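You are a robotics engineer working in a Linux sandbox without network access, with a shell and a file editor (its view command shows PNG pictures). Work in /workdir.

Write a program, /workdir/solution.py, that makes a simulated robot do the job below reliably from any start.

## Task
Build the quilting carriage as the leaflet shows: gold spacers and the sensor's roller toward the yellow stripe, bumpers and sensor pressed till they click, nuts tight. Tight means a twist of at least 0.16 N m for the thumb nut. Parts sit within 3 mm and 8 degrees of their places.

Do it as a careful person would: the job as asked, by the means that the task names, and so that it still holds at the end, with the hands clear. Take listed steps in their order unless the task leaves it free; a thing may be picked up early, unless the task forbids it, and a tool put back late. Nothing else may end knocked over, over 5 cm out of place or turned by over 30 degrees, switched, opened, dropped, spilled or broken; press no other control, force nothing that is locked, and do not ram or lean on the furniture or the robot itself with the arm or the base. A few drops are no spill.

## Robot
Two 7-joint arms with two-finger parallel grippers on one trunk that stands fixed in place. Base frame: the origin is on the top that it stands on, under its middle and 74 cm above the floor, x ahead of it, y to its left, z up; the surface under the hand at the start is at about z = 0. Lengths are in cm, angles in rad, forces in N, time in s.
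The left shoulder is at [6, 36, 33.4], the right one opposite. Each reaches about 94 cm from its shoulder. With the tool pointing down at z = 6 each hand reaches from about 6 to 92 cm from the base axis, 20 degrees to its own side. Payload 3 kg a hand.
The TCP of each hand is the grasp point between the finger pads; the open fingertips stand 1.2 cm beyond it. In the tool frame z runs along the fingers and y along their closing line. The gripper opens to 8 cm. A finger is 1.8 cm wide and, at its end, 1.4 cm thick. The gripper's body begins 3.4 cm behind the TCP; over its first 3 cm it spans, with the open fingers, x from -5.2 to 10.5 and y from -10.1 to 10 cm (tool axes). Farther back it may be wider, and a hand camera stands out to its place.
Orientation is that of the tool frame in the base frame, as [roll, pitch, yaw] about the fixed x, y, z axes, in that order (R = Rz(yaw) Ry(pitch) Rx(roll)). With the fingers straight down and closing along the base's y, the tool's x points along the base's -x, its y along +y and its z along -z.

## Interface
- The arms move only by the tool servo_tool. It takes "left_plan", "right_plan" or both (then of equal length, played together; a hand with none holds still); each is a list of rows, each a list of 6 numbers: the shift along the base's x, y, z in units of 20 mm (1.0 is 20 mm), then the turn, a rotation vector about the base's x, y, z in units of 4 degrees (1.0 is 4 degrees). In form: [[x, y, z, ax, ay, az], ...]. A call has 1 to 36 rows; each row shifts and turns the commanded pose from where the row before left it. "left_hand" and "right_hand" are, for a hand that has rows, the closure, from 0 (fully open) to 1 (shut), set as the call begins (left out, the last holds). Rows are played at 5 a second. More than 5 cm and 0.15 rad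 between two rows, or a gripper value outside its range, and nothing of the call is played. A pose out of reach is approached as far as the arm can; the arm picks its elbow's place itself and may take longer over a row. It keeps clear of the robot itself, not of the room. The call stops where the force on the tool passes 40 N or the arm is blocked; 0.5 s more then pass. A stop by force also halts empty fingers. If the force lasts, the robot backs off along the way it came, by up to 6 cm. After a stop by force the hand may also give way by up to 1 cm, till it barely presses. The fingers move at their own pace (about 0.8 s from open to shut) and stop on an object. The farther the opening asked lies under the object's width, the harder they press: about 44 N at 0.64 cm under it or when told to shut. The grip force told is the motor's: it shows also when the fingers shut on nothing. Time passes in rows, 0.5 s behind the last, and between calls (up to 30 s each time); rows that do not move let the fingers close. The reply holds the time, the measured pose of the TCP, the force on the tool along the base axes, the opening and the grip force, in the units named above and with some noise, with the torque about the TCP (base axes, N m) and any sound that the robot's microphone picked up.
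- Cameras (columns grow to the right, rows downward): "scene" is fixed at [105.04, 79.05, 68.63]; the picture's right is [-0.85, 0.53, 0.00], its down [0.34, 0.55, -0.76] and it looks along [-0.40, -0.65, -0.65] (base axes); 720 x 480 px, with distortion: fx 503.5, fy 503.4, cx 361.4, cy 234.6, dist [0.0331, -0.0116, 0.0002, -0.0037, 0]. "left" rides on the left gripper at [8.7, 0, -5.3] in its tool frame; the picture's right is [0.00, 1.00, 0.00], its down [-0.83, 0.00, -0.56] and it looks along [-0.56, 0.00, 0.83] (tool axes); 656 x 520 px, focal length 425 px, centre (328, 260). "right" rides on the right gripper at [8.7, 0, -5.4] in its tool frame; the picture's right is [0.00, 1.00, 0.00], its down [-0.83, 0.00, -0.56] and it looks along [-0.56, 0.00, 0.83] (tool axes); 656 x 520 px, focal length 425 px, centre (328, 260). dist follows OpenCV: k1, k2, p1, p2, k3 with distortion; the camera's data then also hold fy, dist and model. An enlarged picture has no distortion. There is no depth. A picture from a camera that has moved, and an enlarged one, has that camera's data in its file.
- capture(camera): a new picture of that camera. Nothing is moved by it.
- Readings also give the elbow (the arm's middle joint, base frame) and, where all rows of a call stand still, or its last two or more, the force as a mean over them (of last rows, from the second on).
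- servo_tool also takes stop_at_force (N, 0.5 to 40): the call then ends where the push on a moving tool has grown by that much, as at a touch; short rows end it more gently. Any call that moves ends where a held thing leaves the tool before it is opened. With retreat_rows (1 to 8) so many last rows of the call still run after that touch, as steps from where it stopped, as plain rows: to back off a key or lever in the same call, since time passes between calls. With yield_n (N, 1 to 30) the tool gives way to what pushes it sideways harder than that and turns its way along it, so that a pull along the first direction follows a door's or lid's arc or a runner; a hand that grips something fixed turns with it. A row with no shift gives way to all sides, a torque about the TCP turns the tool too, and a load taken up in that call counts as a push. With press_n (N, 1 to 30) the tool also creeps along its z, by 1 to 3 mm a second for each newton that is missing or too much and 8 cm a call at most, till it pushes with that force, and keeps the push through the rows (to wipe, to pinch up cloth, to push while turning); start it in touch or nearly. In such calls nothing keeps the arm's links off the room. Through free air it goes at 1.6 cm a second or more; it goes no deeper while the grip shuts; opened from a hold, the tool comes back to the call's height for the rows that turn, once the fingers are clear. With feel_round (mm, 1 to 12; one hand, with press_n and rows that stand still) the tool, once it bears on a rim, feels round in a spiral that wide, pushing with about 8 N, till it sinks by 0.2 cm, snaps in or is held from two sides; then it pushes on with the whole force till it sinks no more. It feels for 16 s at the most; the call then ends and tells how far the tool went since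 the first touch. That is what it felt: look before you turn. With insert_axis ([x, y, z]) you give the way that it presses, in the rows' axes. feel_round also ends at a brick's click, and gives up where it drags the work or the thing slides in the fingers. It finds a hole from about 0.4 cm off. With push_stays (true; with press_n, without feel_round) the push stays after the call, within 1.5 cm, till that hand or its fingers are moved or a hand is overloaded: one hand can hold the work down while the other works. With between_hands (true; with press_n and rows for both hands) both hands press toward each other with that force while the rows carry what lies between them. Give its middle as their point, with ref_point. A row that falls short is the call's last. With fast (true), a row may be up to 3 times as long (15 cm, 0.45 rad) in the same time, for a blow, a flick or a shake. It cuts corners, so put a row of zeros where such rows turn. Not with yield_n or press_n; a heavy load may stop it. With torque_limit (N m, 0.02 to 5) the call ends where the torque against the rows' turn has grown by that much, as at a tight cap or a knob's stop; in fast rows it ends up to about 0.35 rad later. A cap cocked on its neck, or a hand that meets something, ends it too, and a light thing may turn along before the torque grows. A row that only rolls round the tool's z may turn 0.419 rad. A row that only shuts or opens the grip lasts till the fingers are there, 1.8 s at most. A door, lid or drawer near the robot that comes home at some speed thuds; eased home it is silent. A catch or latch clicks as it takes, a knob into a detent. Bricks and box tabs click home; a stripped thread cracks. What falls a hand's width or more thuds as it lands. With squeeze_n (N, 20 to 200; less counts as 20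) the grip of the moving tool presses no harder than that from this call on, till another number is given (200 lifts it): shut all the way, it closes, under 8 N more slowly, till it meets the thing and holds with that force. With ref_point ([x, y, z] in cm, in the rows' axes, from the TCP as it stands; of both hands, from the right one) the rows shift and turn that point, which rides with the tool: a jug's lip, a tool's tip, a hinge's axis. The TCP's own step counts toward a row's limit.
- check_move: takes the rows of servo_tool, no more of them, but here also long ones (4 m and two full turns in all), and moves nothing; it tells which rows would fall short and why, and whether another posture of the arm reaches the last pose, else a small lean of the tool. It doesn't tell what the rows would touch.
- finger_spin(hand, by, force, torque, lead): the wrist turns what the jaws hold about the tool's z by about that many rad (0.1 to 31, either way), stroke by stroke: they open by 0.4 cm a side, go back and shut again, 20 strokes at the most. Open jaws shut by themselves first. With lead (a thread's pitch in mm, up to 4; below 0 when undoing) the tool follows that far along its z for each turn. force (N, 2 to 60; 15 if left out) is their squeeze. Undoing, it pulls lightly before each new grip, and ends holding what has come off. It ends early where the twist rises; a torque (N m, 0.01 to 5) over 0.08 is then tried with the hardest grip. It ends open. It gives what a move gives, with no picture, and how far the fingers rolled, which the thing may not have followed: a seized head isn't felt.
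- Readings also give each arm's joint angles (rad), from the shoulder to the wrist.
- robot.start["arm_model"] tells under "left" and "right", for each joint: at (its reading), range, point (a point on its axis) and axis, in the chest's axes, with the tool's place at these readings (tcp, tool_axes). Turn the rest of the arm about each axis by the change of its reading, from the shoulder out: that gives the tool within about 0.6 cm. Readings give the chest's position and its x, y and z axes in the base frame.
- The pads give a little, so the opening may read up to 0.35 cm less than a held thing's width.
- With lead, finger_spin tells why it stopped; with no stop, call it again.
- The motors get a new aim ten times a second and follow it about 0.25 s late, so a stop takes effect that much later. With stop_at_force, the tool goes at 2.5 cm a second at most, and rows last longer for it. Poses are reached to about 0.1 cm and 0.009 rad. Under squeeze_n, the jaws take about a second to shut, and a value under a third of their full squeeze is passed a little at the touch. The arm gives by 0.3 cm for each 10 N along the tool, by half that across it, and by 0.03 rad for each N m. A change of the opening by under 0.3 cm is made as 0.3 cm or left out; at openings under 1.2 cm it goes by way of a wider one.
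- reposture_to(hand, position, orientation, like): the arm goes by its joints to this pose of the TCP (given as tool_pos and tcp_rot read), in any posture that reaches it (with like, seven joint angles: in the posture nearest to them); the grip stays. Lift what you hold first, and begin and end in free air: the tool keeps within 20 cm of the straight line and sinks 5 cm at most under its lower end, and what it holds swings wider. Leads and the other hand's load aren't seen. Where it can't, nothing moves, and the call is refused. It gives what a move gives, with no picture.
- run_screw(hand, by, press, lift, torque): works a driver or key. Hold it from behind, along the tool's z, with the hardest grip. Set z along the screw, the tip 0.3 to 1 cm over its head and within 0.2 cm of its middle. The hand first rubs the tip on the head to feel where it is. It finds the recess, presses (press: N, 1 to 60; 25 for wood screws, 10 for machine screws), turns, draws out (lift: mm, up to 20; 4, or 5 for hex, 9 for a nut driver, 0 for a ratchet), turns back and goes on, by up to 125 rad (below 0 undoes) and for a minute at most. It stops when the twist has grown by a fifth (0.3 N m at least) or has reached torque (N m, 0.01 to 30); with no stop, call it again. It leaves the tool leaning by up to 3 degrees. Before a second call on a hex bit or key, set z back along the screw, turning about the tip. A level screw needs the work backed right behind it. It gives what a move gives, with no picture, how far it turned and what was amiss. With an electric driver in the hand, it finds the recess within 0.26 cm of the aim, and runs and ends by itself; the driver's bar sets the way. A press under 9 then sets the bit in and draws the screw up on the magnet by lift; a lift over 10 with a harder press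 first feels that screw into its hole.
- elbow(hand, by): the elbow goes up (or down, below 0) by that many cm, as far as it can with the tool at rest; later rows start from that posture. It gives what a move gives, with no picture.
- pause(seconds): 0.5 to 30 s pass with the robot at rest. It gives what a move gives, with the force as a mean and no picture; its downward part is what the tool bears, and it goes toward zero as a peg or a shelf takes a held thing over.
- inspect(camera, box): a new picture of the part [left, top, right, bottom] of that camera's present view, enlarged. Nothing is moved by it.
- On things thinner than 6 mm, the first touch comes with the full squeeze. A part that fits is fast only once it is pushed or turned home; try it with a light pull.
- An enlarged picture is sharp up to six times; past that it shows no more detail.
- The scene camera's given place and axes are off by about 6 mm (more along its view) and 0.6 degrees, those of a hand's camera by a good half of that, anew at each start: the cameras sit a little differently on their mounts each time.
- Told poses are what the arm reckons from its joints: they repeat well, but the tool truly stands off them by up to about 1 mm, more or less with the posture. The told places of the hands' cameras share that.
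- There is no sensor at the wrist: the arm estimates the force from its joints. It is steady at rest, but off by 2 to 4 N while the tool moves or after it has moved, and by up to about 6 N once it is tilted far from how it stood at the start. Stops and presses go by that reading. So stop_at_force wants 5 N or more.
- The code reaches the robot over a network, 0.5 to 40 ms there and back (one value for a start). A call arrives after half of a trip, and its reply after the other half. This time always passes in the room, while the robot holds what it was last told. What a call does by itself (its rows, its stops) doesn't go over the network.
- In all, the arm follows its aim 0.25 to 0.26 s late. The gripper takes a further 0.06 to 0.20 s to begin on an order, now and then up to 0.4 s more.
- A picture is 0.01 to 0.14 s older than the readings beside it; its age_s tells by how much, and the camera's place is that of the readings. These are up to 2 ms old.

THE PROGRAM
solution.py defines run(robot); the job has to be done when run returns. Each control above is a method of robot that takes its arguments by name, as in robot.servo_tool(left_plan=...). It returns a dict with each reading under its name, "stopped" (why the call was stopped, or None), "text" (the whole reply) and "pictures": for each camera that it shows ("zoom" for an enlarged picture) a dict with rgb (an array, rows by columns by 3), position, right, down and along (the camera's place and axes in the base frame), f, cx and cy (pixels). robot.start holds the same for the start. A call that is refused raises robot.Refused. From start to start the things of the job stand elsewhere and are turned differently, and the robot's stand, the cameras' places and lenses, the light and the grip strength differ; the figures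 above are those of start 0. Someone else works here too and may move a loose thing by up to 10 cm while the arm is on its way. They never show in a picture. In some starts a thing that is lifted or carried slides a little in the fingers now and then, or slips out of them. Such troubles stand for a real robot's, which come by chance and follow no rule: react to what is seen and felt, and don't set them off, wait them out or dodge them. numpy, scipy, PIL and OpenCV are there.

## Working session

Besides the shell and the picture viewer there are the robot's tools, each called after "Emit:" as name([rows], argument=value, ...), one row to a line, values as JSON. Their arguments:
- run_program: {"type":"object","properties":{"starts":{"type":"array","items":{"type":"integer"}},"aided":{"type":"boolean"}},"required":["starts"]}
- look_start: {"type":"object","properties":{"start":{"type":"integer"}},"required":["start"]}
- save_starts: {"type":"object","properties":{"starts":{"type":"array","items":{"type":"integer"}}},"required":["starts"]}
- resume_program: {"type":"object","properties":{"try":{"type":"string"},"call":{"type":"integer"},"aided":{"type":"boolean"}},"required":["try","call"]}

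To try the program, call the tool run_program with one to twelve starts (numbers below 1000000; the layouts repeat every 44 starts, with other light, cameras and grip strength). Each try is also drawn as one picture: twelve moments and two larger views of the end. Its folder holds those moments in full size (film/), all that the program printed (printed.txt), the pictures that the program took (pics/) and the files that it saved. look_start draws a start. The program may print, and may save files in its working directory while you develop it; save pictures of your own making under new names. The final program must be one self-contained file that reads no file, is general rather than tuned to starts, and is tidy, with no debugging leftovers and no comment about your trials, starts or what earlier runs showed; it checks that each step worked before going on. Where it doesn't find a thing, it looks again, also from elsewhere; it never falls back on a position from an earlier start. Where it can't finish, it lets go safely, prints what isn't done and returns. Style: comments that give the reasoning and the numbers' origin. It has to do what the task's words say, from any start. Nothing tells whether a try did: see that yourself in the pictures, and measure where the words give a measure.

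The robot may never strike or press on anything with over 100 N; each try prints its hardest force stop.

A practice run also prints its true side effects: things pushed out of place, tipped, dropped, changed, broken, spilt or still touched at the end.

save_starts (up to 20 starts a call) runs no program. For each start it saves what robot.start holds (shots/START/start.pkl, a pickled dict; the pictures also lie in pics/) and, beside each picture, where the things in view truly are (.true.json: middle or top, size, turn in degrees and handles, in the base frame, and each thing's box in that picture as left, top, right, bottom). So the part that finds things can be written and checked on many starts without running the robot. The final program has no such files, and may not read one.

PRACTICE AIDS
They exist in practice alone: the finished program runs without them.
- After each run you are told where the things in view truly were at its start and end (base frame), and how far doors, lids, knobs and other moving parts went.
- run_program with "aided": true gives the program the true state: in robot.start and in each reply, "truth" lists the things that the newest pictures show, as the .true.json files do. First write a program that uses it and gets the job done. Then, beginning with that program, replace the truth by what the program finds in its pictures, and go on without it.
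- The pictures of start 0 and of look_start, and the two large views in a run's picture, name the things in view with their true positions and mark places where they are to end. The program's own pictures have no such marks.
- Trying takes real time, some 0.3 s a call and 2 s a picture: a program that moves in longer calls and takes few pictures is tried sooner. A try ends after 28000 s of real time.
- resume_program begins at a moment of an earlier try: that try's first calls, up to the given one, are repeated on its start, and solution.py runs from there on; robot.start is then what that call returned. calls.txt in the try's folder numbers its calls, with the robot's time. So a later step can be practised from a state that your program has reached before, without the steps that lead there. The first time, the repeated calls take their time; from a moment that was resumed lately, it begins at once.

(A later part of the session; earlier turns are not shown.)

View /workdir/runs/031_start162/film.png

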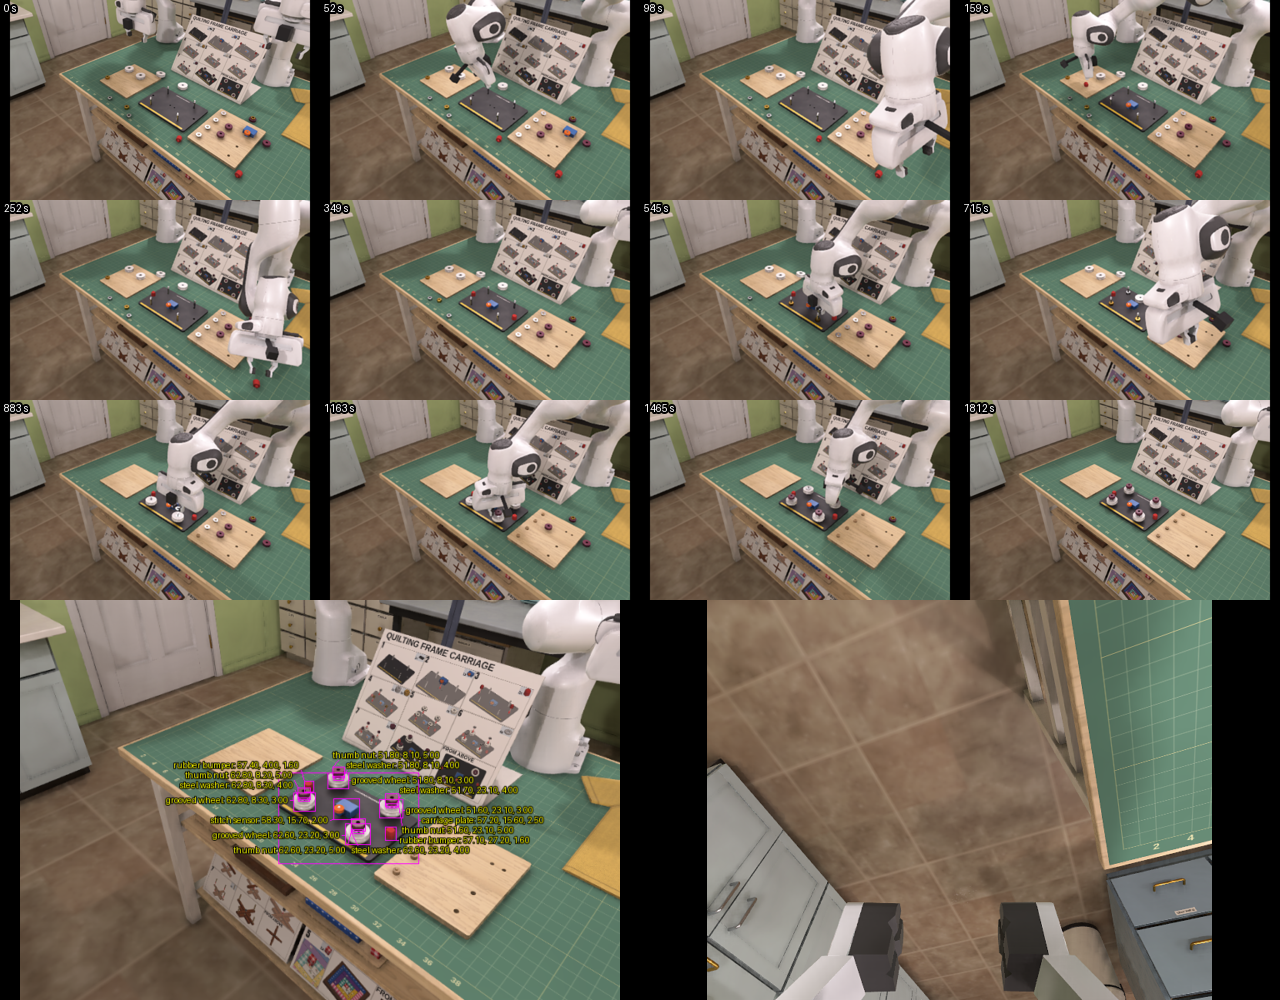

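Emit:
run_program(starts=[191,195,197,199,200,201,202,203,204,205,208,176], aided=false)

```text
start 191: the program ran to its end; ended at 1649 s after 833 calls; force stops 0; side effects: none; picture: runs/032_start191/film.png
truly, at the start (base frame, cm): carriage plate middle [56.0, 14.0, 2.5], turned 90.0 degrees; hexagonal spacer middle [39.2, -12.0, 0.6], turned 147.0 degrees; steel washer middle [64.4, 34.5, 2.2], turned 90.0 degrees; grooved wheel middle [51.0, -21.0, 1.6], turned 90.0 degrees; hexagonal spacer middle [43.0, 14.5, 0.6], turned 1.0 degrees; grooved wheel middle [49.2, -13.9, 1.6], turned 128.0 degrees; steel washer middle [58.8, 34.5, 2.2], turned 90.0 degrees; round spacer middle [41.9, 22.4, 0.6], turned 4.0 degrees; steel washer middle [53.2, 34.5, 2.2], turned 90.0 degrees; grooved wheel middle [72.1, -6.2, 0.8], turned -6.0 degrees; round spacer middle [74.0, 7.4, 0.6], turned 148.0 degrees; grooved wheel middle [63.0, -31.7, 0.8], turned 46.0 degrees; steel washer middle [47.6, 34.5, 2.2], turned 90.0 degrees; thumb nut middle [70.1, 55.1, 0.8], turned 74.0 degrees; stitch sensor middle [50.9, 47.3, 2.2], turned 90.0 degrees; thumb nut middle [58.8, 40.3, 2.0], turned 90.0 degrees
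truly, at the end (base frame, cm): carriage plate middle [55.0, 14.3, 2.5], turned 90.0 degrees; steel washer middle [60.5, 6.8, 4.0], turned 90.0 degrees; grooved wheel middle [49.5, 21.8, 3.0], turned 90.0 degrees; grooved wheel middle [60.5, 6.8, 3.0], turned 128.0 degrees; steel washer middle [49.5, 21.8, 4.0], turned 90.0 degrees; grooved wheel middle [60.5, 21.8, 3.0], turned -5.0 degrees; grooved wheel middle [49.6, 6.8, 3.0], turned 46.0 degrees; steel washer middle [49.6, 6.8, 4.0], turned 91.0 degrees; thumb nut middle [49.6, 6.8, 5.0], turned 162.0 degrees; stitch sensor middle [56.1, 14.3, 2.0], turned 91.0 degrees; thumb nut middle [60.5, 21.8, 5.0], turned 135.0 degrees; thumb nut middle [60.6, 6.8, 5.0], turned -152.0 degrees; rubber bumper middle [55.0, 25.9, 1.6], turned -90.0 degrees; thumb nut middle [49.5, 21.8, 5.0], turned -91.0 degrees; rubber bumper middle [55.1, 2.7, 1.6], turned 106.0 degrees; nut rack board middle [55.9, 41.5, 1.2], turned 90.0 degrees
fitted: sensor at (0, 0) on the plate
fitted: bumper at (0, -11.6) on the plate
fitted: bumper at (0, 11.6) on the plate
trouble: a gold spacer has been moved
fitted: gold spacer at (5.5, 7.5) on the plate
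fitted: gold spacer at (5.5, -7.5) on the plate
fitted: round spacer at (-5.5, 7.5) on the plate
fitted: round spacer at (-5.5, -7.5) on the plate
fitted: wheel at (5.5, 7.5) on the plate
fitted: wheel at (5.5, -7.5) on the plate
fitted: wheel at (-5.5, 7.5) on the plate
fitted: wheel at (-5.5, -7.5) on the plate
fitted: washer at (5.5, 7.5) on the plate
fitted: washer at (5.5, -7.5) on the plate
fitted: washer at (-5.5, 7.5) on the plate
fitted: washer at (-5.5, -7.5) on the plate
fitted: thumb nut at (5.5, 7.5) on the plate
fitted: thumb nut at (5.5, -7.5) on the plate
fitted: thumb nut at (-5.5, 7.5) on the plate
fitted: thumb nut at (-5.5, -7.5) on the plate
the carriage is built

start 195: the program ran to its end; ended at 1605 s after 850 calls; force stops 0; side effects: none; picture: runs/032_start195/film.png
truly, at the start (base frame, cm): carriage plate middle [58.0, 16.6, 2.5], turned 91.0 degrees; hexagonal spacer middle [72.2, -18.0, 0.6], turned 80.0 degrees; steel washer middle [64.4, 34.5, 2.2], turned 90.0 degrees; grooved wheel middle [51.2, -18.8, 1.6], turned 84.0 degrees; hexagonal spacer middle [73.4, 15.3, 0.6], turned -19.0 degrees; grooved wheel middle [50.7, -29.0, 0.8], turned -55.0 degrees; steel washer middle [58.8, 34.5, 2.2], turned 90.0 degrees; round spacer middle [66.4, -21.9, 1.4], turned -110.0 degrees; steel washer middle [53.2, 34.5, 2.2], turned 90.0 degrees; grooved wheel middle [71.7, -0.1, 0.8], turned -126.0 degrees; round spacer middle [56.6, -18.9, 1.4], turned 173.0 degrees; grooved wheel middle [46.7, -2.0, 1.6], turned 157.0 degrees; steel washer middle [47.6, 34.5, 2.2], turned 90.0 degrees; thumb nut middle [70.4, 28.1, 0.8], turned -49.0 degrees; stitch sensor middle [50.9, 47.3, 2.2], turned 90.0 degrees;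 thumb nut middle [58.8, 40.3, 2.0], turned 90.0 degrees
truly, at the end (base frame, cm): carriage plate middle [57.4, 16.8, 2.5], turned 90.0 degrees; steel washer middle [62.9, 24.3, 4.0], turned 84.0 degrees; grooved wheel middle [62.9, 24.3, 3.0], turned 84.0 degrees; grooved wheel middle [52.0, 24.3, 3.0], turned -62.0 degrees; steel washer middle [62.9, 9.3, 4.0], turned 89.0 degrees; steel washer middle [52.0, 24.3, 4.0], turned 86.0 degrees; grooved wheel middle [51.9, 9.4, 3.0], turned -149.0 degrees; grooved wheel middle [62.9, 9.3, 3.0], turned -144.0 degrees; steel washer middle [51.9, 9.4, 4.0], turned 90.0 degrees; thumb nut middle [62.9, 24.3, 5.0], turned -50.0 degrees; stitch sensor middle [58.5, 16.8, 2.0], turned 89.0 degrees; thumb nut middle [62.9, 9.3, 5.0], turned 119.0 degrees; thumb nut middle [51.9, 24.3, 5.0], turned -137.0 degrees; rubber bumper middle [57.5, 28.4, 1.6], turned 126.0 degrees; thumb nut middle [51.9, 9.3, 5.0], turned -134.0 degrees; rubber bumper middle [57.3, 5.2, 1.6], turned 150.0 degrees
fitted: sensor at (0, 0) on the plate
fitted: bumper at (0, -11.6) on the plate
fitted: bumper at (0, 11.6) on the plate
fitted: gold spacer at (5.5, 7.5) on the plate
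fitted: gold spacer at (5.5, -7.5) on the plate
trouble: a part slipped out of the fingers
fitted: round spacer at (-5.5, 7.5) on the plate
fitted: round spacer at (-5.5, -7.5) on the plate
fitted: wheel at (5.5, 7.5) on the plate
trouble: a part slipped out of the fingers
trouble: the wheel at (5.5, -7.5) on the plate does not sit right
trouble: a part slipped out of the fingers
fitted: wheel at (5.5, -7.5) on the plate
fitted: wheel at (-5.5, 7.5) on the plate
fitted: wheel at (-5.5, -7.5) on the plate
fitted: washer at (5.5, 7.5) on the plate
fitted: washer at (5.5, -7.5) on the plate
fitted: washer at (-5.5, 7.5) on the plate
fitted: washer at (-5.5, -7.5) on the plate
fitted: thumb nut at (5.5, 7.5) on the plate
fitted: thumb nut at (5.5, -7.5) on the plate
fitted: thumb nut at (-5.5, 7.5) on the plate
fitted: thumb nut at (-5.5, -7.5) on the plate
the carriage is built

start 197: the program ran to its end; ended at 1535 s after 754 calls; force stops 0; side effects: none; picture: runs/032_start197/film.png
truly, at the start (base frame, cm): carriage plate middle [55.7, 14.7, 2.5], turned 92.0 degrees; hexagonal spacer middle [46.1, -9.2, 1.2], turned -158.0 degrees; steel washer middle [64.4, 34.5, 2.2], turned 90.0 degrees; grooved wheel middle [51.8, -18.9, 1.6], turned 82.0 degrees; hexagonal spacer middle [70.3, -23.4, 0.6], turned -111.0 degrees; grooved wheel middle [69.6, 16.4, 0.8], turned 114.0 degrees; steel washer middle [58.8, 34.5, 2.2], turned 90.0 degrees; round spacer middle [72.1, 4.2, 0.6], turned -107.0 degrees; steel washer middle [53.2, 34.5, 2.2], turned 90.0 degrees; grooved wheel middle [72.1, -16.7, 0.8], turned -170.0 degrees; round spacer middle [69.7, -4.2, 1.4], turned 45.0 degrees; grooved wheel middle [51.8, -28.2, 0.8], turned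 176.0 degrees; steel washer middle [47.6, 34.5, 2.2], turned 90.0 degrees; thumb nut middle [60.4, 54.3, 0.8], turned 134.0 degrees; stitch sensor middle [50.9, 47.3, 2.2], turned 90.0 degrees; thumb nut middle [58.8, 40.3, 2.0], turned 90.0 degrees
truly, at the end (base frame, cm): carriage plate middle [55.0, 14.9, 2.5], turned 91.0 degrees; steel washer middle [60.6, 7.5, 4.0], turned 94.0 degrees; grooved wheel middle [49.5, 22.3, 3.0], turned 81.0 degrees; grooved wheel middle [60.4, 22.4, 3.0], turned 113.0 degrees; steel washer middle [60.5, 22.4, 4.0], turned 89.0 degrees; steel washer middle [49.6, 7.3, 4.0], turned 98.0 degrees; grooved wheel middle [60.6, 7.4, 3.0], turned -171.0 degrees; grooved wheel middle [49.6, 7.3, 3.0], turned 175.0 degrees; steel washer middle [49.5, 22.3, 4.0], turned 81.0 degrees; thumb nut middle [49.6, 7.3, 5.0], turned -137.0 degrees; stitch sensor middle [56.1, 14.9, 2.0], turned 90.0 degrees; thumb nut middle [60.5, 22.4, 5.0], turned 74.0 degrees; thumb nut middle [49.5, 22.3, 5.0], turned -150.0 degrees; rubber bumper middle [54.9, 26.5, 1.6], turned -12.0 degrees; thumb nut middle [60.6, 7.4, 5.0], turned 161.0 degrees; rubber bumper middle [55.2, 3.3, 1.6], turned -166.0 degrees
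fitted: sensor at (0, 0) on the plate
fitted: bumper at (0, -11.6) on the plate
trouble: a bumper has been moved
fitted: bumper at (0, 11.6) on the plate
fitted: gold spacer at (5.5, 7.5) on the plate
fitted: gold spacer at (5.5, -7.5) on the plate
fitted: round spacer at (-5.5, 7.5) on the plate
fitted: round spacer at (-5.5, -7.5) on the plate
fitted: wheel at (5.5, 7.5) on the plate
fitted: wheel at (5.5, -7.5) on the plate
fitted: wheel at (-5.5, 7.5) on the plate
fitted: wheel at (-5.5, -7.5) on the plate
fitted: washer at (5.5, 7.5) on the plate
fitted: washer at (5.5, -7.5) on the plate
fitted: washer at (-5.5, 7.5) on the plate
fitted: washer at (-5.5, -7.5) on the plate
fitted: thumb nut at (5.5, 7.5) on the plate
fitted: thumb nut at (5.5, -7.5) on the plate
fitted: thumb nut at (-5.5, 7.5) on the plate
fitted: thumb nut at (-5.5, -7.5) on the plate
the carriage is built

start 199: the program ran to its end; ended at 1564 s after 784 calls; force stops 0; side effects: none; picture: runs/032_start199/film.png
truly, at the start (base frame, cm): carriage plate middle [57.4, 12.8, 2.5], turned 87.0 degrees; hexagonal spacer middle [72.5, 5.4, 0.6], turned 163.0 degrees; steel washer middle [64.4, 34.5, 2.2], turned 90.0 degrees; grooved wheel middle [51.0, -21.0, 1.6], turned 90.0 degrees; hexagonal spacer middle [43.8, -15.3, 1.1], turned 12.0 degrees; grooved wheel middle [68.2, -5.6, 1.4], turned -154.0 degrees; steel washer middle [58.8, 34.5, 2.2], turned 90.0 degrees; round spacer middle [45.2, 23.5, 0.6], turned -74.0 degrees; steel washer middle [53.2, 34.5, 2.2], turned 90.0 degrees; grooved wheel middle [68.7, -18.0, 1.3], turned 157.0 degrees; round spacer middle [70.1, 18.4, 0.6], turned 122.0 degrees; grooved wheel middle [59.0, -28.4, 0.8], turned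 103.0 degrees; steel washer middle [47.6, 34.5, 2.2], turned 90.0 degrees; thumb nut middle [51.9, 53.4, 0.8], turned 4.0 degrees; stitch sensor middle [50.9, 47.3, 2.2], turned 90.0 degrees; thumb nut middle [58.8, 40.3, 2.0], turned 90.0 degrees
truly, at the end (base frame, cm): carriage plate middle [56.8, 12.8, 2.5], turned 87.0 degrees; steel washer middle [62.6, 20.0, 4.0], turned 84.0 degrees; grooved wheel middle [51.6, 20.6, 3.0], turned 89.0 degrees; grooved wheel middle [62.6, 20.1, 3.0], turned -156.0 degrees; steel washer middle [61.9, 5.1, 4.0], turned 90.0 degrees; steel washer middle [51.7, 20.6, 4.0], turned 93.0 degrees; grooved wheel middle [61.9, 5.1, 3.0], turned 156.0 degrees; grooved wheel middle [50.9, 5.7, 3.0], turned 105.0 degrees; steel washer middle [50.9, 5.7, 4.0], turned 97.0 degrees; thumb nut middle [50.9, 5.6, 5.0], turned 78.0 degrees; stitch sensor middle [57.9, 12.8, 2.0], turned 87.0 degrees; thumb nut middle [62.6, 20.0, 5.0], turned 90.0 degrees; thumb nut middle [61.8, 5.1, 5.0], turned -166.0 degrees; rubber bumper middle [56.1, 1.3, 1.6], turned 90.0 degrees; thumb nut middle [51.7, 20.6, 5.0], turned 16.0 degrees; rubber bumper middle [57.4, 24.4, 1.6], turned 120.0 degrees
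fitted: sensor at (0, 0) on the plate
fitted: bumper at (0, -11.6) on the plate
fitted: bumper at (0, 11.6) on the plate
fitted: gold spacer at (5.5, 7.5) on the plate
trouble: a part slipped out of the fingers
fitted: gold spacer at (5.5, -7.5) on the plate
fitted: round spacer at (-5.5, 7.5) on the plate
fitted: round spacer at (-5.5, -7.5) on the plate
fitted: wheel at (5.5, 7.5) on the plate
fitted: wheel at (5.5, -7.5) on the plate
fitted: wheel at (-5.5, 7.5) on the plate
fitted: wheel at (-5.5, -7.5) on the plate
fitted: washer at (5.5, 7.5) on the plate
fitted: washer at (5.5, -7.5) on the plate
fitted: washer at (-5.5, 7.5) on the plate
fitted: washer at (-5.5, -7.5) on the plate
fitted: thumb nut at (5.5, 7.5) on the plate
fitted: thumb nut at (5.5, -7.5) on the plate
fitted: thumb nut at (-5.5, 7.5) on the plate
fitted: thumb nut at (-5.5, -7.5) on the plate
the carriage is built

start 200: the program ran to its end; ended at 1555 s after 761 calls; force stops 0; side effects: none; picture: runs/032_start200/film.png
truly, at the start (base frame, cm): carriage plate middle [57.2, 12.4, 2.5], turned 83.0 degrees; hexagonal spacer middle [58.9, -17.7, 1.4], turned -98.0 degrees; steel washer middle [64.4, 34.5, 2.2], turned 90.0 degrees; grooved wheel middle [51.0, -21.0, 1.6], turned 90.0 degrees; hexagonal spacer middle [72.1, -8.2, 0.6], turned 48.0 degrees; grooved wheel middle [65.2, -30.9, 0.8], turned 5.0 degrees; steel washer middle [58.8, 34.5, 2.2], turned 90.0 degrees; round spacer middle [41.3, 3.7, 0.6], turned 106.0 degrees; steel washer middle [53.2, 34.5, 2.2], turned 90.0 degrees; grooved wheel middle [61.6, -8.1, 1.6], turned 35.0 degrees; round spacer middle [73.8, 0.6, 0.6], turned 167.0 degrees; grooved wheel middle [39.2, -17.2, 0.8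], turned -119.0 degrees; steel washer middle [47.6, 34.5, 2.2], turned 90.0 degrees; thumb nut middle [64.3, 48.0, 2.0], turned -149.0 degrees; stitch sensor middle [50.9, 47.3, 2.2], turned 90.0 degrees; thumb nut middle [58.8, 40.3, 2.0], turned 90.0 degrees
truly, at the end (base frame, cm): carriage plate middle [56.4, 12.7, 2.5], turned 82.0 degrees; steel washer middle [62.9, 19.4, 4.0], turned 90.0 degrees; grooved wheel middle [62.9, 19.4, 3.0], turned 89.0 degrees; grooved wheel middle [52.0, 20.8, 3.0], turned 4.0 degrees; steel washer middle [60.9, 4.5, 4.0], turned 88.0 degrees; steel washer middle [52.0, 20.8, 4.0], turned 90.0 degrees; grooved wheel middle [50.0, 6.0, 3.0], turned 26.0 degrees; grooved wheel middle [60.9, 4.5, 3.0], turned -120.0 degrees; steel washer middle [50.0, 6.0, 4.0], turned 86.0 degrees; thumb nut middle [62.9, 19.4, 5.0], turned -90.0 degrees; stitch sensor middle [57.5, 12.5, 2.0], turned 82.0 degrees; thumb nut middle [60.9, 4.5, 5.0], turned -121.0 degrees; thumb nut middle [52.0, 20.8, 5.0], turned -149.0 degrees; rubber bumper middle [58.0, 24.2, 1.6], turned 119.0 degrees; thumb nut middle [50.0, 6.0, 5.0], turned -69.0 degrees; rubber bumper middle [54.9, 1.2, 1.6], turned 89.0 degrees
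fitted: sensor at (0, 0) on the plate
fitted: bumper at (0, -11.6) on the plate
fitted: bumper at (0, 11.6) on the plate
fitted: gold spacer at (5.5, 7.5) on the plate
fitted: gold spacer at (5.5, -7.5) on the plate
fitted: round spacer at (-5.5, 7.5) on the plate
fitted: round spacer at (-5.5, -7.5) on the plate
trouble: a part slipped out of the fingers
fitted: wheel at (5.5, 7.5) on the plate
fitted: wheel at (5.5, -7.5) on the plate
fitted: wheel at (-5.5, 7.5) on the plate
fitted: wheel at (-5.5, -7.5) on the plate
fitted: washer at (5.5, 7.5) on the plate
fitted: washer at (5.5, -7.5) on the plate
fitted: washer at (-5.5, 7.5) on the plate
fitted: washer at (-5.5, -7.5) on the plate
fitted: thumb nut at (5.5, 7.5) on the plate
fitted: thumb nut at (5.5, -7.5) on the plate
fitted: thumb nut at (-5.5, 7.5) on the plate
fitted: thumb nut at (-5.5, -7.5) on the plate
the carriage is built

start 201: the program ran to its end; ended at 1676 s after 880 calls; force stops 0; side effects: none; picture: runs/032_start201/film.png
truly, at the start (base frame, cm): carriage plate middle [55.9, 14.9, 2.5], turned 90.0 degrees; hexagonal spacer middle [50.1, -11.7, 1.4], turned -132.0 degrees; steel washer middle [64.4, 34.5, 2.2], turned 90.0 degrees; grooved wheel middle [53.2, -20.4, 1.6], turned 95.0 degrees; hexagonal spacer middle [32.8, -13.3, 0.6], turned -112.0 degrees; grooved wheel middle [56.7, -33.9, 0.8], turned 11.0 degrees; steel washer middle [58.8, 34.5, 2.2], turned 90.0 degrees; round spacer middle [70.4, -19.3, 1.0], turned -66.0 degrees; steel washer middle [53.2, 34.5, 2.2], turned 90.0 degrees; grooved wheel middle [63.3, -24.6, 1.3], turned 15.0 degrees; round spacer middle [47.2, -19.6, 1.4], turned 161.0 degrees; grooved wheel middle [70.8, 13.1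, 0.8], turned -5.0 degrees; steel washer middle [47.6, 34.5, 2.2], turned 90.0 degrees; thumb nut middle [69.8, 42.1, 1.3], turned -90.0 degrees; stitch sensor middle [50.9, 47.3, 2.2], turned 90.0 degrees; thumb nut middle [58.8, 40.3, 2.0], turned 90.0 degrees
truly, at the end (base frame, cm): carriage plate middle [54.8, 15.3, 2.5], turned 90.0 degrees; steel washer middle [60.3, 7.8, 4.0], turned 100.0 degrees; grooved wheel middle [60.3, 7.8, 3.0], turned 95.0 degrees; grooved wheel middle [49.3, 7.8, 3.0], turned 11.0 degrees; steel washer middle [60.3, 22.7, 4.0], turned 91.0 degrees; steel washer middle [49.4, 22.7, 4.0], turned 91.0 degrees; grooved wheel middle [49.4, 22.8, 3.0], turned 9.0 degrees; grooved wheel middle [60.3, 22.8, 3.0], turned -4.0 degrees; steel washer middle [49.4, 7.8, 4.0], turned 89.0 degrees; thumb nut middle [49.4, 22.8, 5.0], turned 58.0 degrees; stitch sensor middle [55.9, 15.3, 2.0], turned 90.0 degrees; thumb nut middle [60.4, 22.7, 5.0], turned 134.0 degrees; thumb nut middle [60.3, 7.7, 5.0], turned -156.0 degrees; rubber bumper middle [54.9, 26.9, 1.6], turned 112.0 degrees; thumb nut middle [49.3, 7.8, 5.0], turned 163.0 degrees; rubber bumper middle [54.8, 3.7, 1.6], turned 120.0 degrees
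fitted: sensor at (0, 0) on the plate
fitted: bumper at (0, -11.6) on the plate
fitted: bumper at (0, 11.6) on the plate
trouble: a gold spacer has been moved
fitted: gold spacer at (5.5, 7.5) on the plate
fitted: gold spacer at (5.5, -7.5) on the plate
fitted: round spacer at (-5.5, 7.5) on the plate
fitted: round spacer at (-5.5, -7.5) on the plate
fitted: wheel at (5.5, 7.5) on the plate
fitted: wheel at (5.5, -7.5) on the plate
fitted: wheel at (-5.5, 7.5) on the plate
fitted: wheel at (-5.5, -7.5) on the plate
fitted: washer at (5.5, 7.5) on the plate
fitted: washer at (5.5, -7.5) on the plate
fitted: washer at (-5.5, 7.5) on the plate
fitted: washer at (-5.5, -7.5) on the plate
fitted: thumb nut at (5.5, 7.5) on the plate
fitted: thumb nut at (5.5, -7.5) on the plate
trouble: a thumb nut has been moved
fitted: thumb nut at (-5.5, 7.5) on the plate
fitted: thumb nut at (-5.5, -7.5) on the plate
the carriage is built

start 202: the program ran to its end; ended at 1457 s after 698 calls; force stops 0; side effects: none; picture: runs/032_start202/film.png
truly, at the start (base frame, cm): carriage plate middle [57.5, 14.8, 2.5], turned 90.0 degrees; hexagonal spacer middle [44.3, 7.5, 0.6], turned -116.0 degrees; steel washer middle [64.4, 34.5, 2.2], turned 90.0 degrees; grooved wheel middle [51.0, -21.0, 1.6], turned 90.0 degrees; hexagonal spacer middle [72.4, -6.0, 0.6], turned -98.0 degrees; grooved wheel middle [42.5, -10.5, 1.2], turned 139.0 degrees; steel washer middle [58.8, 34.5, 2.2], turned 90.0 degrees; round spacer middle [37.2, -21.2, 0.6], turned -87.0 degrees; steel washer middle [53.2, 34.5, 2.2], turned 90.0 degrees; grooved wheel middle [57.1, -31.4, 0.8], turned -125.0 degrees; round spacer middle [55.5, -10.0, 1.4], turned 100.0 degrees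; grooved wheel middle [72.1, 10.1, 0.8], turned 58.0 degrees; steel washer middle [47.6, 34.5, 2.2], turned 90.0 degrees; thumb nut middle [42.0, 47.0, 0.8], turned 63.0 degrees; stitch sensor middle [50.9, 47.3, 2.2], turned 90.0 degrees; thumb nut middle [58.8, 40.3, 2.0], turned 90.0 degrees
truly, at the end (base frame, cm): carriage plate middle [56.9, 14.9, 2.5], turned 90.0 degrees; steel washer middle [62.3, 22.4, 4.0], turned 83.0 degrees; grooved wheel middle [51.3, 22.3, 3.0], turned 89.0 degrees; grooved wheel middle [62.4, 7.4, 3.0], turned 144.0 degrees; steel washer middle [62.4, 7.4, 4.0], turned 89.0 degrees; steel washer middle [51.3, 22.3, 4.0], turned 89.0 degrees; grooved wheel middle [51.4, 7.4, 3.0], turned -124.0 degrees; grooved wheel middle [62.3, 22.4, 3.0], turned 58.0 degrees; steel washer middle [51.4, 7.4, 4.0], turned 91.0 degrees; thumb nut middle [51.4, 7.4, 5.0], turned 61.0 degrees; stitch sensor middle [58.0, 14.9, 2.0], turned 90.0 degrees; thumb nut middle [62.4, 22.4, 5.0], turned 90.0 degrees; thumb nut middle [51.4, 22.4, 5.0], turned -149.0 degrees; rubber bumper middle [56.9, 3.3, 1.6], turned 105.0 degrees; thumb nut middle [62.4, 7.4, 5.0], turned 68.0 degrees; rubber bumper middle [56.8, 26.5, 1.6], turned 120.0 degrees
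fitted: sensor at (0, 0) on the plate
fitted: bumper at (0, -11.6) on the plate
fitted: bumper at (0, 11.6) on the plate
fitted: gold spacer at (5.5, 7.5) on the plate
fitted: gold spacer at (5.5, -7.5) on the plate
fitted: round spacer at (-5.5, 7.5) on the plate
fitted: round spacer at (-5.5, -7.5) on the plate
fitted: wheel at (5.5, 7.5) on the plate
fitted: wheel at (5.5, -7.5) on the plate
fitted: wheel at (-5.5, 7.5) on the plate
fitted: wheel at (-5.5, -7.5) on the plate
fitted: washer at (5.5, 7.5) on the plate
fitted: washer at (5.5, -7.5) on the plate
fitted: washer at (-5.5, 7.5) on the plate
fitted: washer at (-5.5, -7.5) on the plate
fitted: thumb nut at (5.5, 7.5) on the plate
fitted: thumb nut at (5.5, -7.5) on the plate
fitted: thumb nut at (-5.5, 7.5) on the plate
fitted: thumb nut at (-5.5, -7.5) on the plate
the carriage is built

start 203: the program ran to its end; ended at 1527 s after 789 calls; force stops 1, the hardest at 40 N; side effects: none; picture: runs/032_start203/film.png
truly, at the start (base frame, cm): carriage plate middle [56.6, 12.5, 2.5], turned 87.0 degrees; hexagonal spacer middle [72.4, -4.3, 0.6], turned -21.0 degrees; steel washer middle [64.4, 34.5, 2.2], turned 90.0 degrees; grooved wheel middle [51.0, -21.0, 1.6], turned 90.0 degrees; hexagonal spacer middle [72.9, -16.5, 0.6], turned 152.0 degrees; grooved wheel middle [43.4, -29.7, 0.8], turned -30.0 degrees; steel washer middle [58.8, 34.5, 2.2], turned 90.0 degrees; round spacer middle [68.8, 17.3, 0.6], turned -88.0 degrees; steel washer middle [53.2, 34.5, 2.2], turned 90.0 degrees; grooved wheel middle [70.7, 6.0, 0.8], turned 111.0 degrees; round spacer middle [44.0, 7.6, 0.6], turned 30.0 degrees; grooved wheel middle [59.3, -12.6, 1.6], turned 33.0 degrees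; steel washer middle [47.6, 34.5, 2.2], turned 90.0 degrees; thumb nut middle [64.3, 54.3, 0.8], turned 42.0 degrees; stitch sensor middle [50.9, 47.3, 2.2], turned 90.0 degrees; thumb nut middle [58.8, 40.3, 2.0], turned 90.0 degrees
truly, at the end (base frame, cm): carriage plate middle [55.7, 12.6, 2.5], turned 87.0 degrees; grooved wheel middle [60.7, 4.8, 3.0], turned 90.0 degrees; grooved wheel middle [49.7, 5.4, 3.0], turned -29.0 degrees; steel washer middle [60.7, 4.8, 4.0], turned 90.0 degrees; steel washer middle [50.7, 20.4, 4.0], turned 89.0 degrees; grooved wheel middle [61.6, 19.7, 3.0], turned 112.0 degrees; grooved wheel middle [50.6, 20.4, 3.0], turned -76.0 degrees; steel washer middle [49.7, 5.4, 4.0], turned 93.0 degrees; thumb nut middle [49.7, 5.4, 5.0], turned 117.0 degrees; stitch sensor middle [56.8, 12.5, 2.0], turned 86.0 degrees; thumb nut middle [61.6, 19.7, 5.0], turned 90.0 degrees; thumb nut middle [60.7, 4.7, 5.0], turned -166.0 degrees; rubber bumper middle [56.3, 24.1, 1.6], turned 135.0 degrees; thumb nut middle [50.6, 20.4, 5.0], turned -59.0 degrees; rubber bumper middle [55.0, 1.0, 1.6], turned 150.0 degrees; nut rack board middle [56.0, 41.6, 1.2], turned 90.0 degrees
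fitted: sensor at (0, 0) on the plate
fitted: bumper at (0, -11.6) on the plate
fitted: bumper at (0, 11.6) on the plate
fitted: gold spacer at (5.5, 7.5) on the plate
fitted: gold spacer at (5.5, -7.5) on the plate
fitted: round spacer at (-5.5, 7.5) on the plate
fitted: round spacer at (-5.5, -7.5) on the plate
trouble: a wheel cannot be made out in the fingers
fitted: wheel at (5.5, 7.5) on the plate
trouble: a wheel cannot be made out in the fingers
trouble: a part slipped out of the fingers
fitted: wheel at (5.5, -7.5) on the plate
fitted: wheel at (-5.5, 7.5) on the plate
fitted: wheel at (-5.5, -7.5) on the plate
fitted: washer at (5.5, 7.5) on the plate
fitted: washer at (5.5, -7.5) on the plate
fitted: washer at (-5.5, 7.5) on the plate
fitted: washer at (-5.5, -7.5) on the plate
fitted: thumb nut at (5.5, 7.5) on the plate
fitted: thumb nut at (5.5, -7.5) on the plate
fitted: thumb nut at (-5.5, 7.5) on the plate
fitted: thumb nut at (-5.5, -7.5) on the plate
the carriage is built

start 204: the program ran to its end; ended at 1394 s after 663 calls; force stops 0; side effects: none; picture: runs/032_start204/film.png
truly, at the start (base frame, cm): carriage plate middle [56.0, 14.0, 2.5], turned 90.0 degrees; hexagonal spacer middle [73.4, 19.2, 0.6], turned 66.0 degrees; steel washer middle [64.4, 34.5, 2.2], turned 90.0 degrees; grooved wheel middle [53.3, -21.8, 1.6], turned 93.0 degrees; hexagonal spacer middle [72.4, -3.3, 0.6], turned 98.0 degrees; grooved wheel middle [71.8, 12.9, 0.8], turned -140.0 degrees; steel washer middle [58.8, 34.5, 2.2], turned 90.0 degrees; round spacer middle [61.7, -5.1, 1.4], turned -27.0 degrees; steel washer middle [53.2, 34.5, 2.2], turned 90.0 degrees; grooved wheel middle [60.6, -17.9, 1.6], turned -146.0 degrees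; round spacer middle [43.4, 15.7, 0.6], turned -57.0 degrees; grooved wheel middle [43.2, 3.9, 0.8], turned -70.0 degrees; steel washer middle [47.6, 34.5, 2.2], turned 90.0 degrees; thumb nut middle [48.2, 53.1, 0.8], turned 128.0 degrees; stitch sensor middle [50.9, 47.3, 2.2], turned 90.0 degrees; thumb nut middle [58.8, 40.3, 2.0], turned 90.0 degrees
truly, at the end (base frame, cm): carriage plate middle [55.3, 14.2, 2.5], turned 90.0 degrees; steel washer middle [60.8, 21.6, 4.0], turned 69.0 degrees; grooved wheel middle [49.7, 6.7, 3.0], turned 92.0 degrees; grooved wheel middle [60.8, 21.6, 3.0], turned -141.0 degrees; steel washer middle [60.7, 6.6, 4.0], turned 89.0 degrees; steel washer middle [49.9, 21.7, 4.0], turned 89.0 degrees; grooved wheel middle [49.9, 21.7, 3.0], turned -146.0 degrees; grooved wheel middle [60.7, 6.6, 3.0], turned -71.0 degrees; steel washer middle [49.7, 6.8, 4.0], turned 96.0 degrees; thumb nut middle [60.9, 21.6, 5.0], turned -127.0 degrees; stitch sensor middle [56.4, 14.1, 2.0], turned 89.0 degrees; thumb nut middle [60.8, 6.6, 5.0], turned 119.0 degrees; thumb nut middle [49.9, 21.7, 5.0], turned -149.0 degrees; rubber bumper middle [55.2, 2.6, 1.6], turned 119.0 degrees; thumb nut middle [49.8, 6.7, 5.0], turned -131.0 degrees; rubber bumper middle [55.4, 25.8, 1.6], turned 111.0 degrees
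fitted: sensor at (0, 0) on the plate
fitted: bumper at (0, -11.6) on the plate
fitted: bumper at (0, 11.6) on the plate
fitted: gold spacer at (5.5, 7.5) on the plate
fitted: gold spacer at (5.5, -7.5) on the plate
fitted: round spacer at (-5.5, 7.5) on the plate
fitted: round spacer at (-5.5, -7.5) on the plate
fitted: wheel at (5.5, 7.5) on the plate
fitted: wheel at (5.5, -7.5) on the plate
fitted: wheel at (-5.5, 7.5) on the plate
fitted: wheel at (-5.5, -7.5) on the plate
fitted: washer at (5.5, 7.5) on the plate
fitted: washer at (5.5, -7.5) on the plate
fitted: washer at (-5.5, 7.5) on the plate
fitted: washer at (-5.5, -7.5) on the plate
fitted: thumb nut at (5.5, 7.5) on the plate
fitted: thumb nut at (5.5, -7.5) on the plate
fitted: thumb nut at (-5.5, 7.5) on the plate
fitted: thumb nut at (-5.5, -7.5) on the plate
the carriage is built

start 205: the program ran to its end; ended at 1522 s after 719 calls; force stops 0; side effects: none; picture: runs/032_start205/film.png
truly, at the start (base frame, cm): carriage plate middle [55.7, 12.6, 2.5], turned 89.0 degrees; hexagonal spacer middle [66.3, -17.5, 1.4], turned 155.0 degrees; steel washer middle [64.4, 34.5, 2.2], turned 90.0 degrees; grooved wheel middle [51.0, -21.0, 1.6], turned 90.0 degrees; hexagonal spacer middle [74.2, 25.7, 0.6], turned 129.0 degrees; grooved wheel middle [51.4, -7.6, 1.6], turned -4.0 degrees; steel washer middle [58.8, 34.5, 2.2], turned 90.0 degrees; round spacer middle [43.8, -0.5, 0.6], turned 178.0 degrees; steel washer middle [53.2, 34.5, 2.2], turned 90.0 degrees; grooved wheel middle [72.7, -3.6, 0.8], turned 15.0 degrees; round spacer middle [43.8, -4.7, 1.0], turned 40.0 degrees; grooved wheel middle [49.3, -31.9, 0.8], turned -41.0 degrees; steel washer middle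 [47.6, 34.5, 2.2], turned 90.0 degrees; thumb nut middle [49.5, 53.6, 0.8], turned -10.0 degrees; stitch sensor middle [50.9, 47.3, 2.2], turned 90.0 degrees; thumb nut middle [58.8, 40.3, 2.0], turned 90.0 degrees
truly, at the end (base frame, cm): carriage plate middle [55.2, 12.8, 2.5], turned 88.0 degrees; steel washer middle [60.5, 5.1, 4.0], turned 102.0 degrees; grooved wheel middle [50.0, 20.5, 3.0], turned 90.0 degrees; grooved wheel middle [60.5, 5.2, 3.0], turned -3.0 degrees; steel washer middle [60.9, 20.2, 4.0], turned 90.0 degrees; steel washer middle [49.6, 5.5, 4.0], turned 93.0 degrees; grooved wheel middle [60.9, 20.1, 3.0], turned 15.0 degrees; grooved wheel middle [49.6, 5.5, 3.0], turned -42.0 degrees; steel washer middle [50.0, 20.4, 4.0], turned 80.0 degrees; thumb nut middle [60.5, 5.2, 5.0], turned 77.0 degrees; stitch sensor middle [56.3, 12.8, 2.0], turned 88.0 degrees; thumb nut middle [49.5, 5.5, 5.0], turned -167.0 degrees; thumb nut middle [50.0, 20.5, 5.0], turned 120.0 degrees; rubber bumper middle [55.6, 24.4, 1.6], turned 134.0 degrees; thumb nut middle [61.0, 20.2, 5.0], turned -117.0 degrees; rubber bumper middle [54.9, 1.2, 1.6], turned 133.0 degrees
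fitted: sensor at (0, 0) on the plate
fitted: bumper at (0, -11.6) on the plate
fitted: bumper at (0, 11.6) on the plate
fitted: gold spacer at (5.5, 7.5) on the plate
fitted: gold spacer at (5.5, -7.5) on the plate
fitted: round spacer at (-5.5, 7.5) on the plate
fitted: round spacer at (-5.5, -7.5) on the plate
fitted: wheel at (5.5, 7.5) on the plate
fitted: wheel at (5.5, -7.5) on the plate
fitted: wheel at (-5.5, 7.5) on the plate
fitted: wheel at (-5.5, -7.5) on the plate
fitted: washer at (5.5, 7.5) on the plate
fitted: washer at (5.5, -7.5) on the plate
fitted: washer at (-5.5, 7.5) on the plate
fitted: washer at (-5.5, -7.5) on the plate
fitted: thumb nut at (5.5, 7.5) on the plate
fitted: thumb nut at (5.5, -7.5) on the plate
fitted: thumb nut at (-5.5, 7.5) on the plate
fitted: thumb nut at (-5.5, -7.5) on the plate
the carriage is built

start 208: the program ran to its end; ended at 1606 s after 796 calls; force stops 0; side effects: none; picture: runs/032_start208/film.png
truly, at the start (base frame, cm): carriage plate middle [56.0, 14.0, 2.5], turned 90.0 degrees; hexagonal spacer middle [48.8, -14.2, 1.4], turned -25.0 degrees; steel washer middle [64.4, 34.5, 2.2], turned 90.0 degrees; grooved wheel middle [51.0, -21.0, 1.6], turned 90.0 degrees; hexagonal spacer middle [41.2, 1.2, 0.6], turned -154.0 degrees; grooved wheel middle [70.7, 4.6, 0.8], turned 162.0 degrees; steel washer middle [58.8, 34.5, 2.2], turned 90.0 degrees; round spacer middle [74.2, -4.3, 0.6], turned 96.0 degrees; steel washer middle [53.2, 34.5, 2.2], turned 90.0 degrees; grooved wheel middle [51.1, -3.2, 1.6], turned 2.0 degrees; round spacer middle [73.8, -15.6, 0.6], turned -43.0 degrees; grooved wheel middle [34.1, -19.8, 0.8], turned -76.0 degrees; steel washer middle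 [47.6, 34.5, 2.2], turned 90.0 degrees; thumb nut middle [56.6, 52.5, 1.2], turned 114.0 degrees; stitch sensor middle [50.9, 47.3, 2.2], turned 90.0 degrees; thumb nut middle [58.8, 40.3, 2.0], turned 90.0 degrees
truly, at the end (base frame, cm): carriage plate middle [55.4, 14.2, 2.5], turned 89.0 degrees; steel washer middle [60.8, 6.7, 4.0], turned 97.0 degrees; grooved wheel middle [50.0, 21.7, 3.0], turned 89.0 degrees; grooved wheel middle [61.0, 21.7, 3.0], turned 161.0 degrees; steel washer middle [60.9, 21.6, 4.0], turned 90.0 degrees; steel washer middle [50.0, 21.7, 4.0], turned 89.0 degrees; grooved wheel middle [60.8, 6.7, 3.0], turned -2.0 degrees; grooved wheel middle [49.8, 6.8, 3.0], turned -77.0 degrees; steel washer middle [49.8, 6.8, 4.0], turned 95.0 degrees; thumb nut middle [50.0, 21.8, 5.0], turned 76.0 degrees; stitch sensor middle [56.5, 14.2, 2.0], turned 89.0 degrees; thumb nut middle [61.0, 21.6, 5.0], turned 89.0 degrees; thumb nut middle [60.8, 6.6, 5.0], turned 152.0 degrees; rubber bumper middle [55.2, 2.6, 1.6], turned 89.0 degrees; thumb nut middle [49.8, 6.8, 5.0], turned 167.0 degrees; rubber bumper middle [55.6, 25.8, 1.6], turned 134.0 degrees
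fitted: sensor at (0, 0) on the plate
fitted: bumper at (0, -11.6) on the plate
fitted: bumper at (0, 11.6) on the plate
fitted: gold spacer at (5.5, 7.5) on the plate
fitted: gold spacer at (5.5, -7.5) on the plate
fitted: round spacer at (-5.5, 7.5) on the plate
fitted: round spacer at (-5.5, -7.5) on the plate
fitted: wheel at (5.5, 7.5) on the plate
trouble: a part slipped out of the fingers
fitted: wheel at (5.5, -7.5) on the plate
fitted: wheel at (-5.5, 7.5) on the plate
fitted: wheel at (-5.5, -7.5) on the plate
fitted: washer at (5.5, 7.5) on the plate
fitted: washer at (5.5, -7.5) on the plate
fitted: washer at (-5.5, 7.5) on the plate
fitted: washer at (-5.5, -7.5) on the plate
fitted: thumb nut at (5.5, 7.5) on the plate
fitted: thumb nut at (5.5, -7.5) on the plate
fitted: thumb nut at (-5.5, 7.5) on the plate
fitted: thumb nut at (-5.5, -7.5) on the plate
the carriage is built

start 176: the program ran to its end; ended at 1405 s after 682 calls; force stops 0; side effects: none; picture: runs/032_start176/film.png
truly, at the start (base frame, cm): carriage plate middle [56.0, 14.0, 2.5], turned 90.0 degrees; hexagonal spacer middle [42.2, 14.7, 0.6], turned -71.0 degrees; steel washer middle [64.2, 33.7, 2.2], turned 87.0 degrees; grooved wheel middle [51.0, -21.0, 1.6], turned 90.0 degrees; hexagonal spacer middle [63.0, -22.1, 1.4], turned 141.0 degrees; grooved wheel middle [70.8, 4.1, 0.8], turned -47.0 degrees; steel washer middle [58.6, 34.0, 2.2], turned 87.0 degrees; round spacer middle [69.1, -23.0, 0.9], turned 84.0 degrees; steel washer middle [53.0, 34.2, 2.2], turned 87.0 degrees; grooved wheel middle [53.6, -32.5, 0.8], turned 52.0 degrees; round spacer middle [59.8, -12.5, 1.4], turned -15.0 degrees; grooved wheel middle [47.8, -3.8,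 1.6], turned 157.0 degrees; steel washer middle [47.4, 34.5, 2.2], turned 87.0 degrees; thumb nut middle [42.6, 37.3, 0.8], turned -53.0 degrees; stitch sensor middle [51.3, 47.1, 2.2], turned 87.0 degrees; thumb nut middle [58.9, 39.8, 2.0], turned 87.0 degrees
truly, at the end (base frame, cm): carriage plate middle [55.1, 14.3, 2.5], turned 90.0 degrees; grooved wheel middle [49.6, 21.8, 3.0], turned 91.0 degrees; grooved wheel middle [60.6, 21.7, 3.0], turned -47.0 degrees; steel washer middle [60.6, 6.8, 4.0], turned 88.0 degrees; grooved wheel middle [49.6, 6.8, 3.0], turned 52.0 degrees; grooved wheel middle [60.6, 6.8, 3.0], turned 157.0 degrees; steel washer middle [49.6, 6.8, 4.0], turned 87.0 degrees; thumb nut middle [49.6, 21.8, 5.0], turned -39.0 degrees; stitch sensor middle [56.2, 14.3, 2.0], turned 91.0 degrees; thumb nut middle [60.6, 6.8, 5.0], turned -124.0 degrees; thumb nut middle [49.6, 6.8, 5.0], turned -169.0 degrees; rubber bumper middle [55.1, 2.7, 1.6], turned 136.0 degrees; thumb nut middle [60.6, 21.8, 5.0], turned 98.0 degrees; rubber bumper middle [55.1, 25.9, 1.6], turned 108.0 degrees; nut rack board middle [56.0, 41.0, 1.2], turned 87.0 degrees; yellow t-shirt middle [17.8, 72.2, -0.1], its own corners (two of the hem, then the upper outer ends) [[41.0, 55.9, 0.2], [41.0, 89.2, 0.2], [6.6, 90.4, -8.7], [6.4, 47.3, 0.3]], the middle of its top edge [-2.4, 72.5, 0.2], 100% lying open
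fitted: sensor at (0, 0) on the plate
fitted: bumper at (0, -11.6) on the plate
fitted: bumper at (0, 11.6) on the plate
fitted: gold spacer at (5.5, 7.5) on the plate
fitted: gold spacer at (5.5, -7.5) on the plate
fitted: round spacer at (-5.5, 7.5) on the plate
fitted: round spacer at (-5.5, -7.5) on the plate
fitted: wheel at (5.5, 7.5) on the plate
fitted: wheel at (5.5, -7.5) on the plate
fitted: wheel at (-5.5, 7.5) on the plate
fitted: wheel at (-5.5, -7.5) on the plate
fitted: washer at (5.5, 7.5) on the plate
fitted: washer at (5.5, -7.5) on the plate
fitted: washer at (-5.5, 7.5) on the plate
fitted: washer at (-5.5, -7.5) on the plate
fitted: thumb nut at (5.5, 7.5) on the plate
fitted: thumb nut at (5.5, -7.5) on the plate
fitted: thumb nut at (-5.5, 7.5) on the plate
fitted: thumb nut at (-5.5, -7.5) on the plate
the carriage is built
```

```bash
cd /workdir; grep -B7 -A3 "cannot be made out" runs/032_start203/log.txt | cut -c1-170; ls runs/032_start203/pics | wc -l; grep -c . runs/032_start203/calls.txt; grep -h "^VERIFY" runs/032_*/log.txt | sed 's/ at (.*plate//' | awk '{k=$2; for(i=3;i<=NF;i++) if($i ~ /^[01]\.[0-9]+$/){v=$i;break}; if(v<0.7)print}'; grep -h "^TIGHT" runs/032_*/log.txt | awk '{printf "%.1f ", $2}'; grep -h "^sight" runs/03[12]_*/log.txt | sort -k2 -n | head -8
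```

```text
   l 1  [70.75  5.93  1.52] miss [0.04 0.09 0.07] gap 4.69 q3 0.4 sag 1  
   l 4  [70.77  5.84  2.69] miss [ 0.06 -0.    0.04] gap 4.62 q3 0.4 sag 1  
   l 4  [70.62  5.9   5.14] miss [-0.09  0.06 -0.01] gap 4.62 q3 0.4 sag 1  
   l 9  [62.59 19.53  9.83] miss [ 0.02  0.01 -0.  ] gap 4.62 q3 0.5 sag 1  
grip 0.27 [ 0.   -0.03  0.  ] 1.0
grip 0.36 [-0.01 -0.03  0.79] 1.0
grip 0.41 [ 0.27 -0.02  0.54] 15.0
TROUBLE a wheel cannot be made out in the fingers
   l 14  [51.25 -9.17  5.41] miss [-0.04 -0.01  0.02] gap 4.62 q3 0.5 sag 2  
   l 13 {'stop_at_force': 6.0} [51.29 -9.23  3.5 ] miss [-0.   -0.07  1.11] gap 4.62 q3 0.5 sag 2 stopped in row 10 (left hand): the force on the tool changed by as much 
   l 2  [51.27 -9.16  6.48] miss [-0.02  0.07 -0.02] gap 4.62 q3 0.5 sag 2  
--
   l 1  [ 59.34 -12.71   2.22] miss [-0.02 -0.03 -0.03] gap 4.72 q3 0.4 sag 2  
   l 4  [ 59.34 -12.67   3.45] miss [-0.02  0.01 -0.  ] gap 4.65 q3 0.4 sag 2  
   l 4  [ 59.36 -12.65   5.93] miss [ 0.    0.03 -0.02] gap 4.65 q3 0.5 sag 2  
   l 9  [61.51  4.52  9.71] miss [-0.03 -0.02 -0.02] gap 4.65 q3 0.5 sag 1  
grip 0.26 [ 0.01 -0.01  0.02] 0.3
grip 0.3 [ 0.    0.02 -0.24] 0.1
grip 0.37 [ 0.37 -0.02  0.18] 14.6
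TROUBLE a wheel cannot be made out in the fingers
   l 21  [ 35.25 -19.02   4.5 ] miss [-0.04  0.04  0.  ] gap 4.65 q3 0.8 sag 5  
ELBOW left 0.6233316163194118 [0.778, 0.696, 0.305, 1.899, -0.351, 0.599, -0.787]
   l 13 {'stop_at_force': 6.0} [ 35.3  -19.14   2.63] miss [ 0.01 -0.08  1.13] gap 4.65 q3 0.3 sag 1 stopped in row 10 (left hand): the force on the tool changed by as mu
262
789
VERIFY wheel 0.18 [-0.02 -0.01 -0.  ] 0.1 0
38.5 37.6 37.2 37.6 37.8 37.6 38.3 37.6 37.6 37.6 38.5 37.4 42.0 38.6 37.6 39.0 37.6 37.6 37.6 37.6 37.9 37.6 37.6 37.6 38.1 37.6 37.6 37.6 37.4 37.6 37.6 37.6 37.4 37.6 37.6 37.6 37.8 37.6 37.6 37.6 37.3 37.6 43.3 42.0 43.1 37.6 37.8 37.6 sight 0.54 [-0.26  0.18  0.  ]
sight 0.57 [ 0.14 -0.06  0.  ]
sight 0.58 [0.09 0.02 0.  ]
sight 0.59 [ 0.07 -0.03 -0.  ]
sight 0.6 [ 0.18 -0.08 -0.  ]
sight 0.61 [ 0.09 -0.07 -0.  ]
sight 0.61 [-0.29  0.43  0.  ]
sight 0.62 [-0.04 -0.01  0.  ]
```

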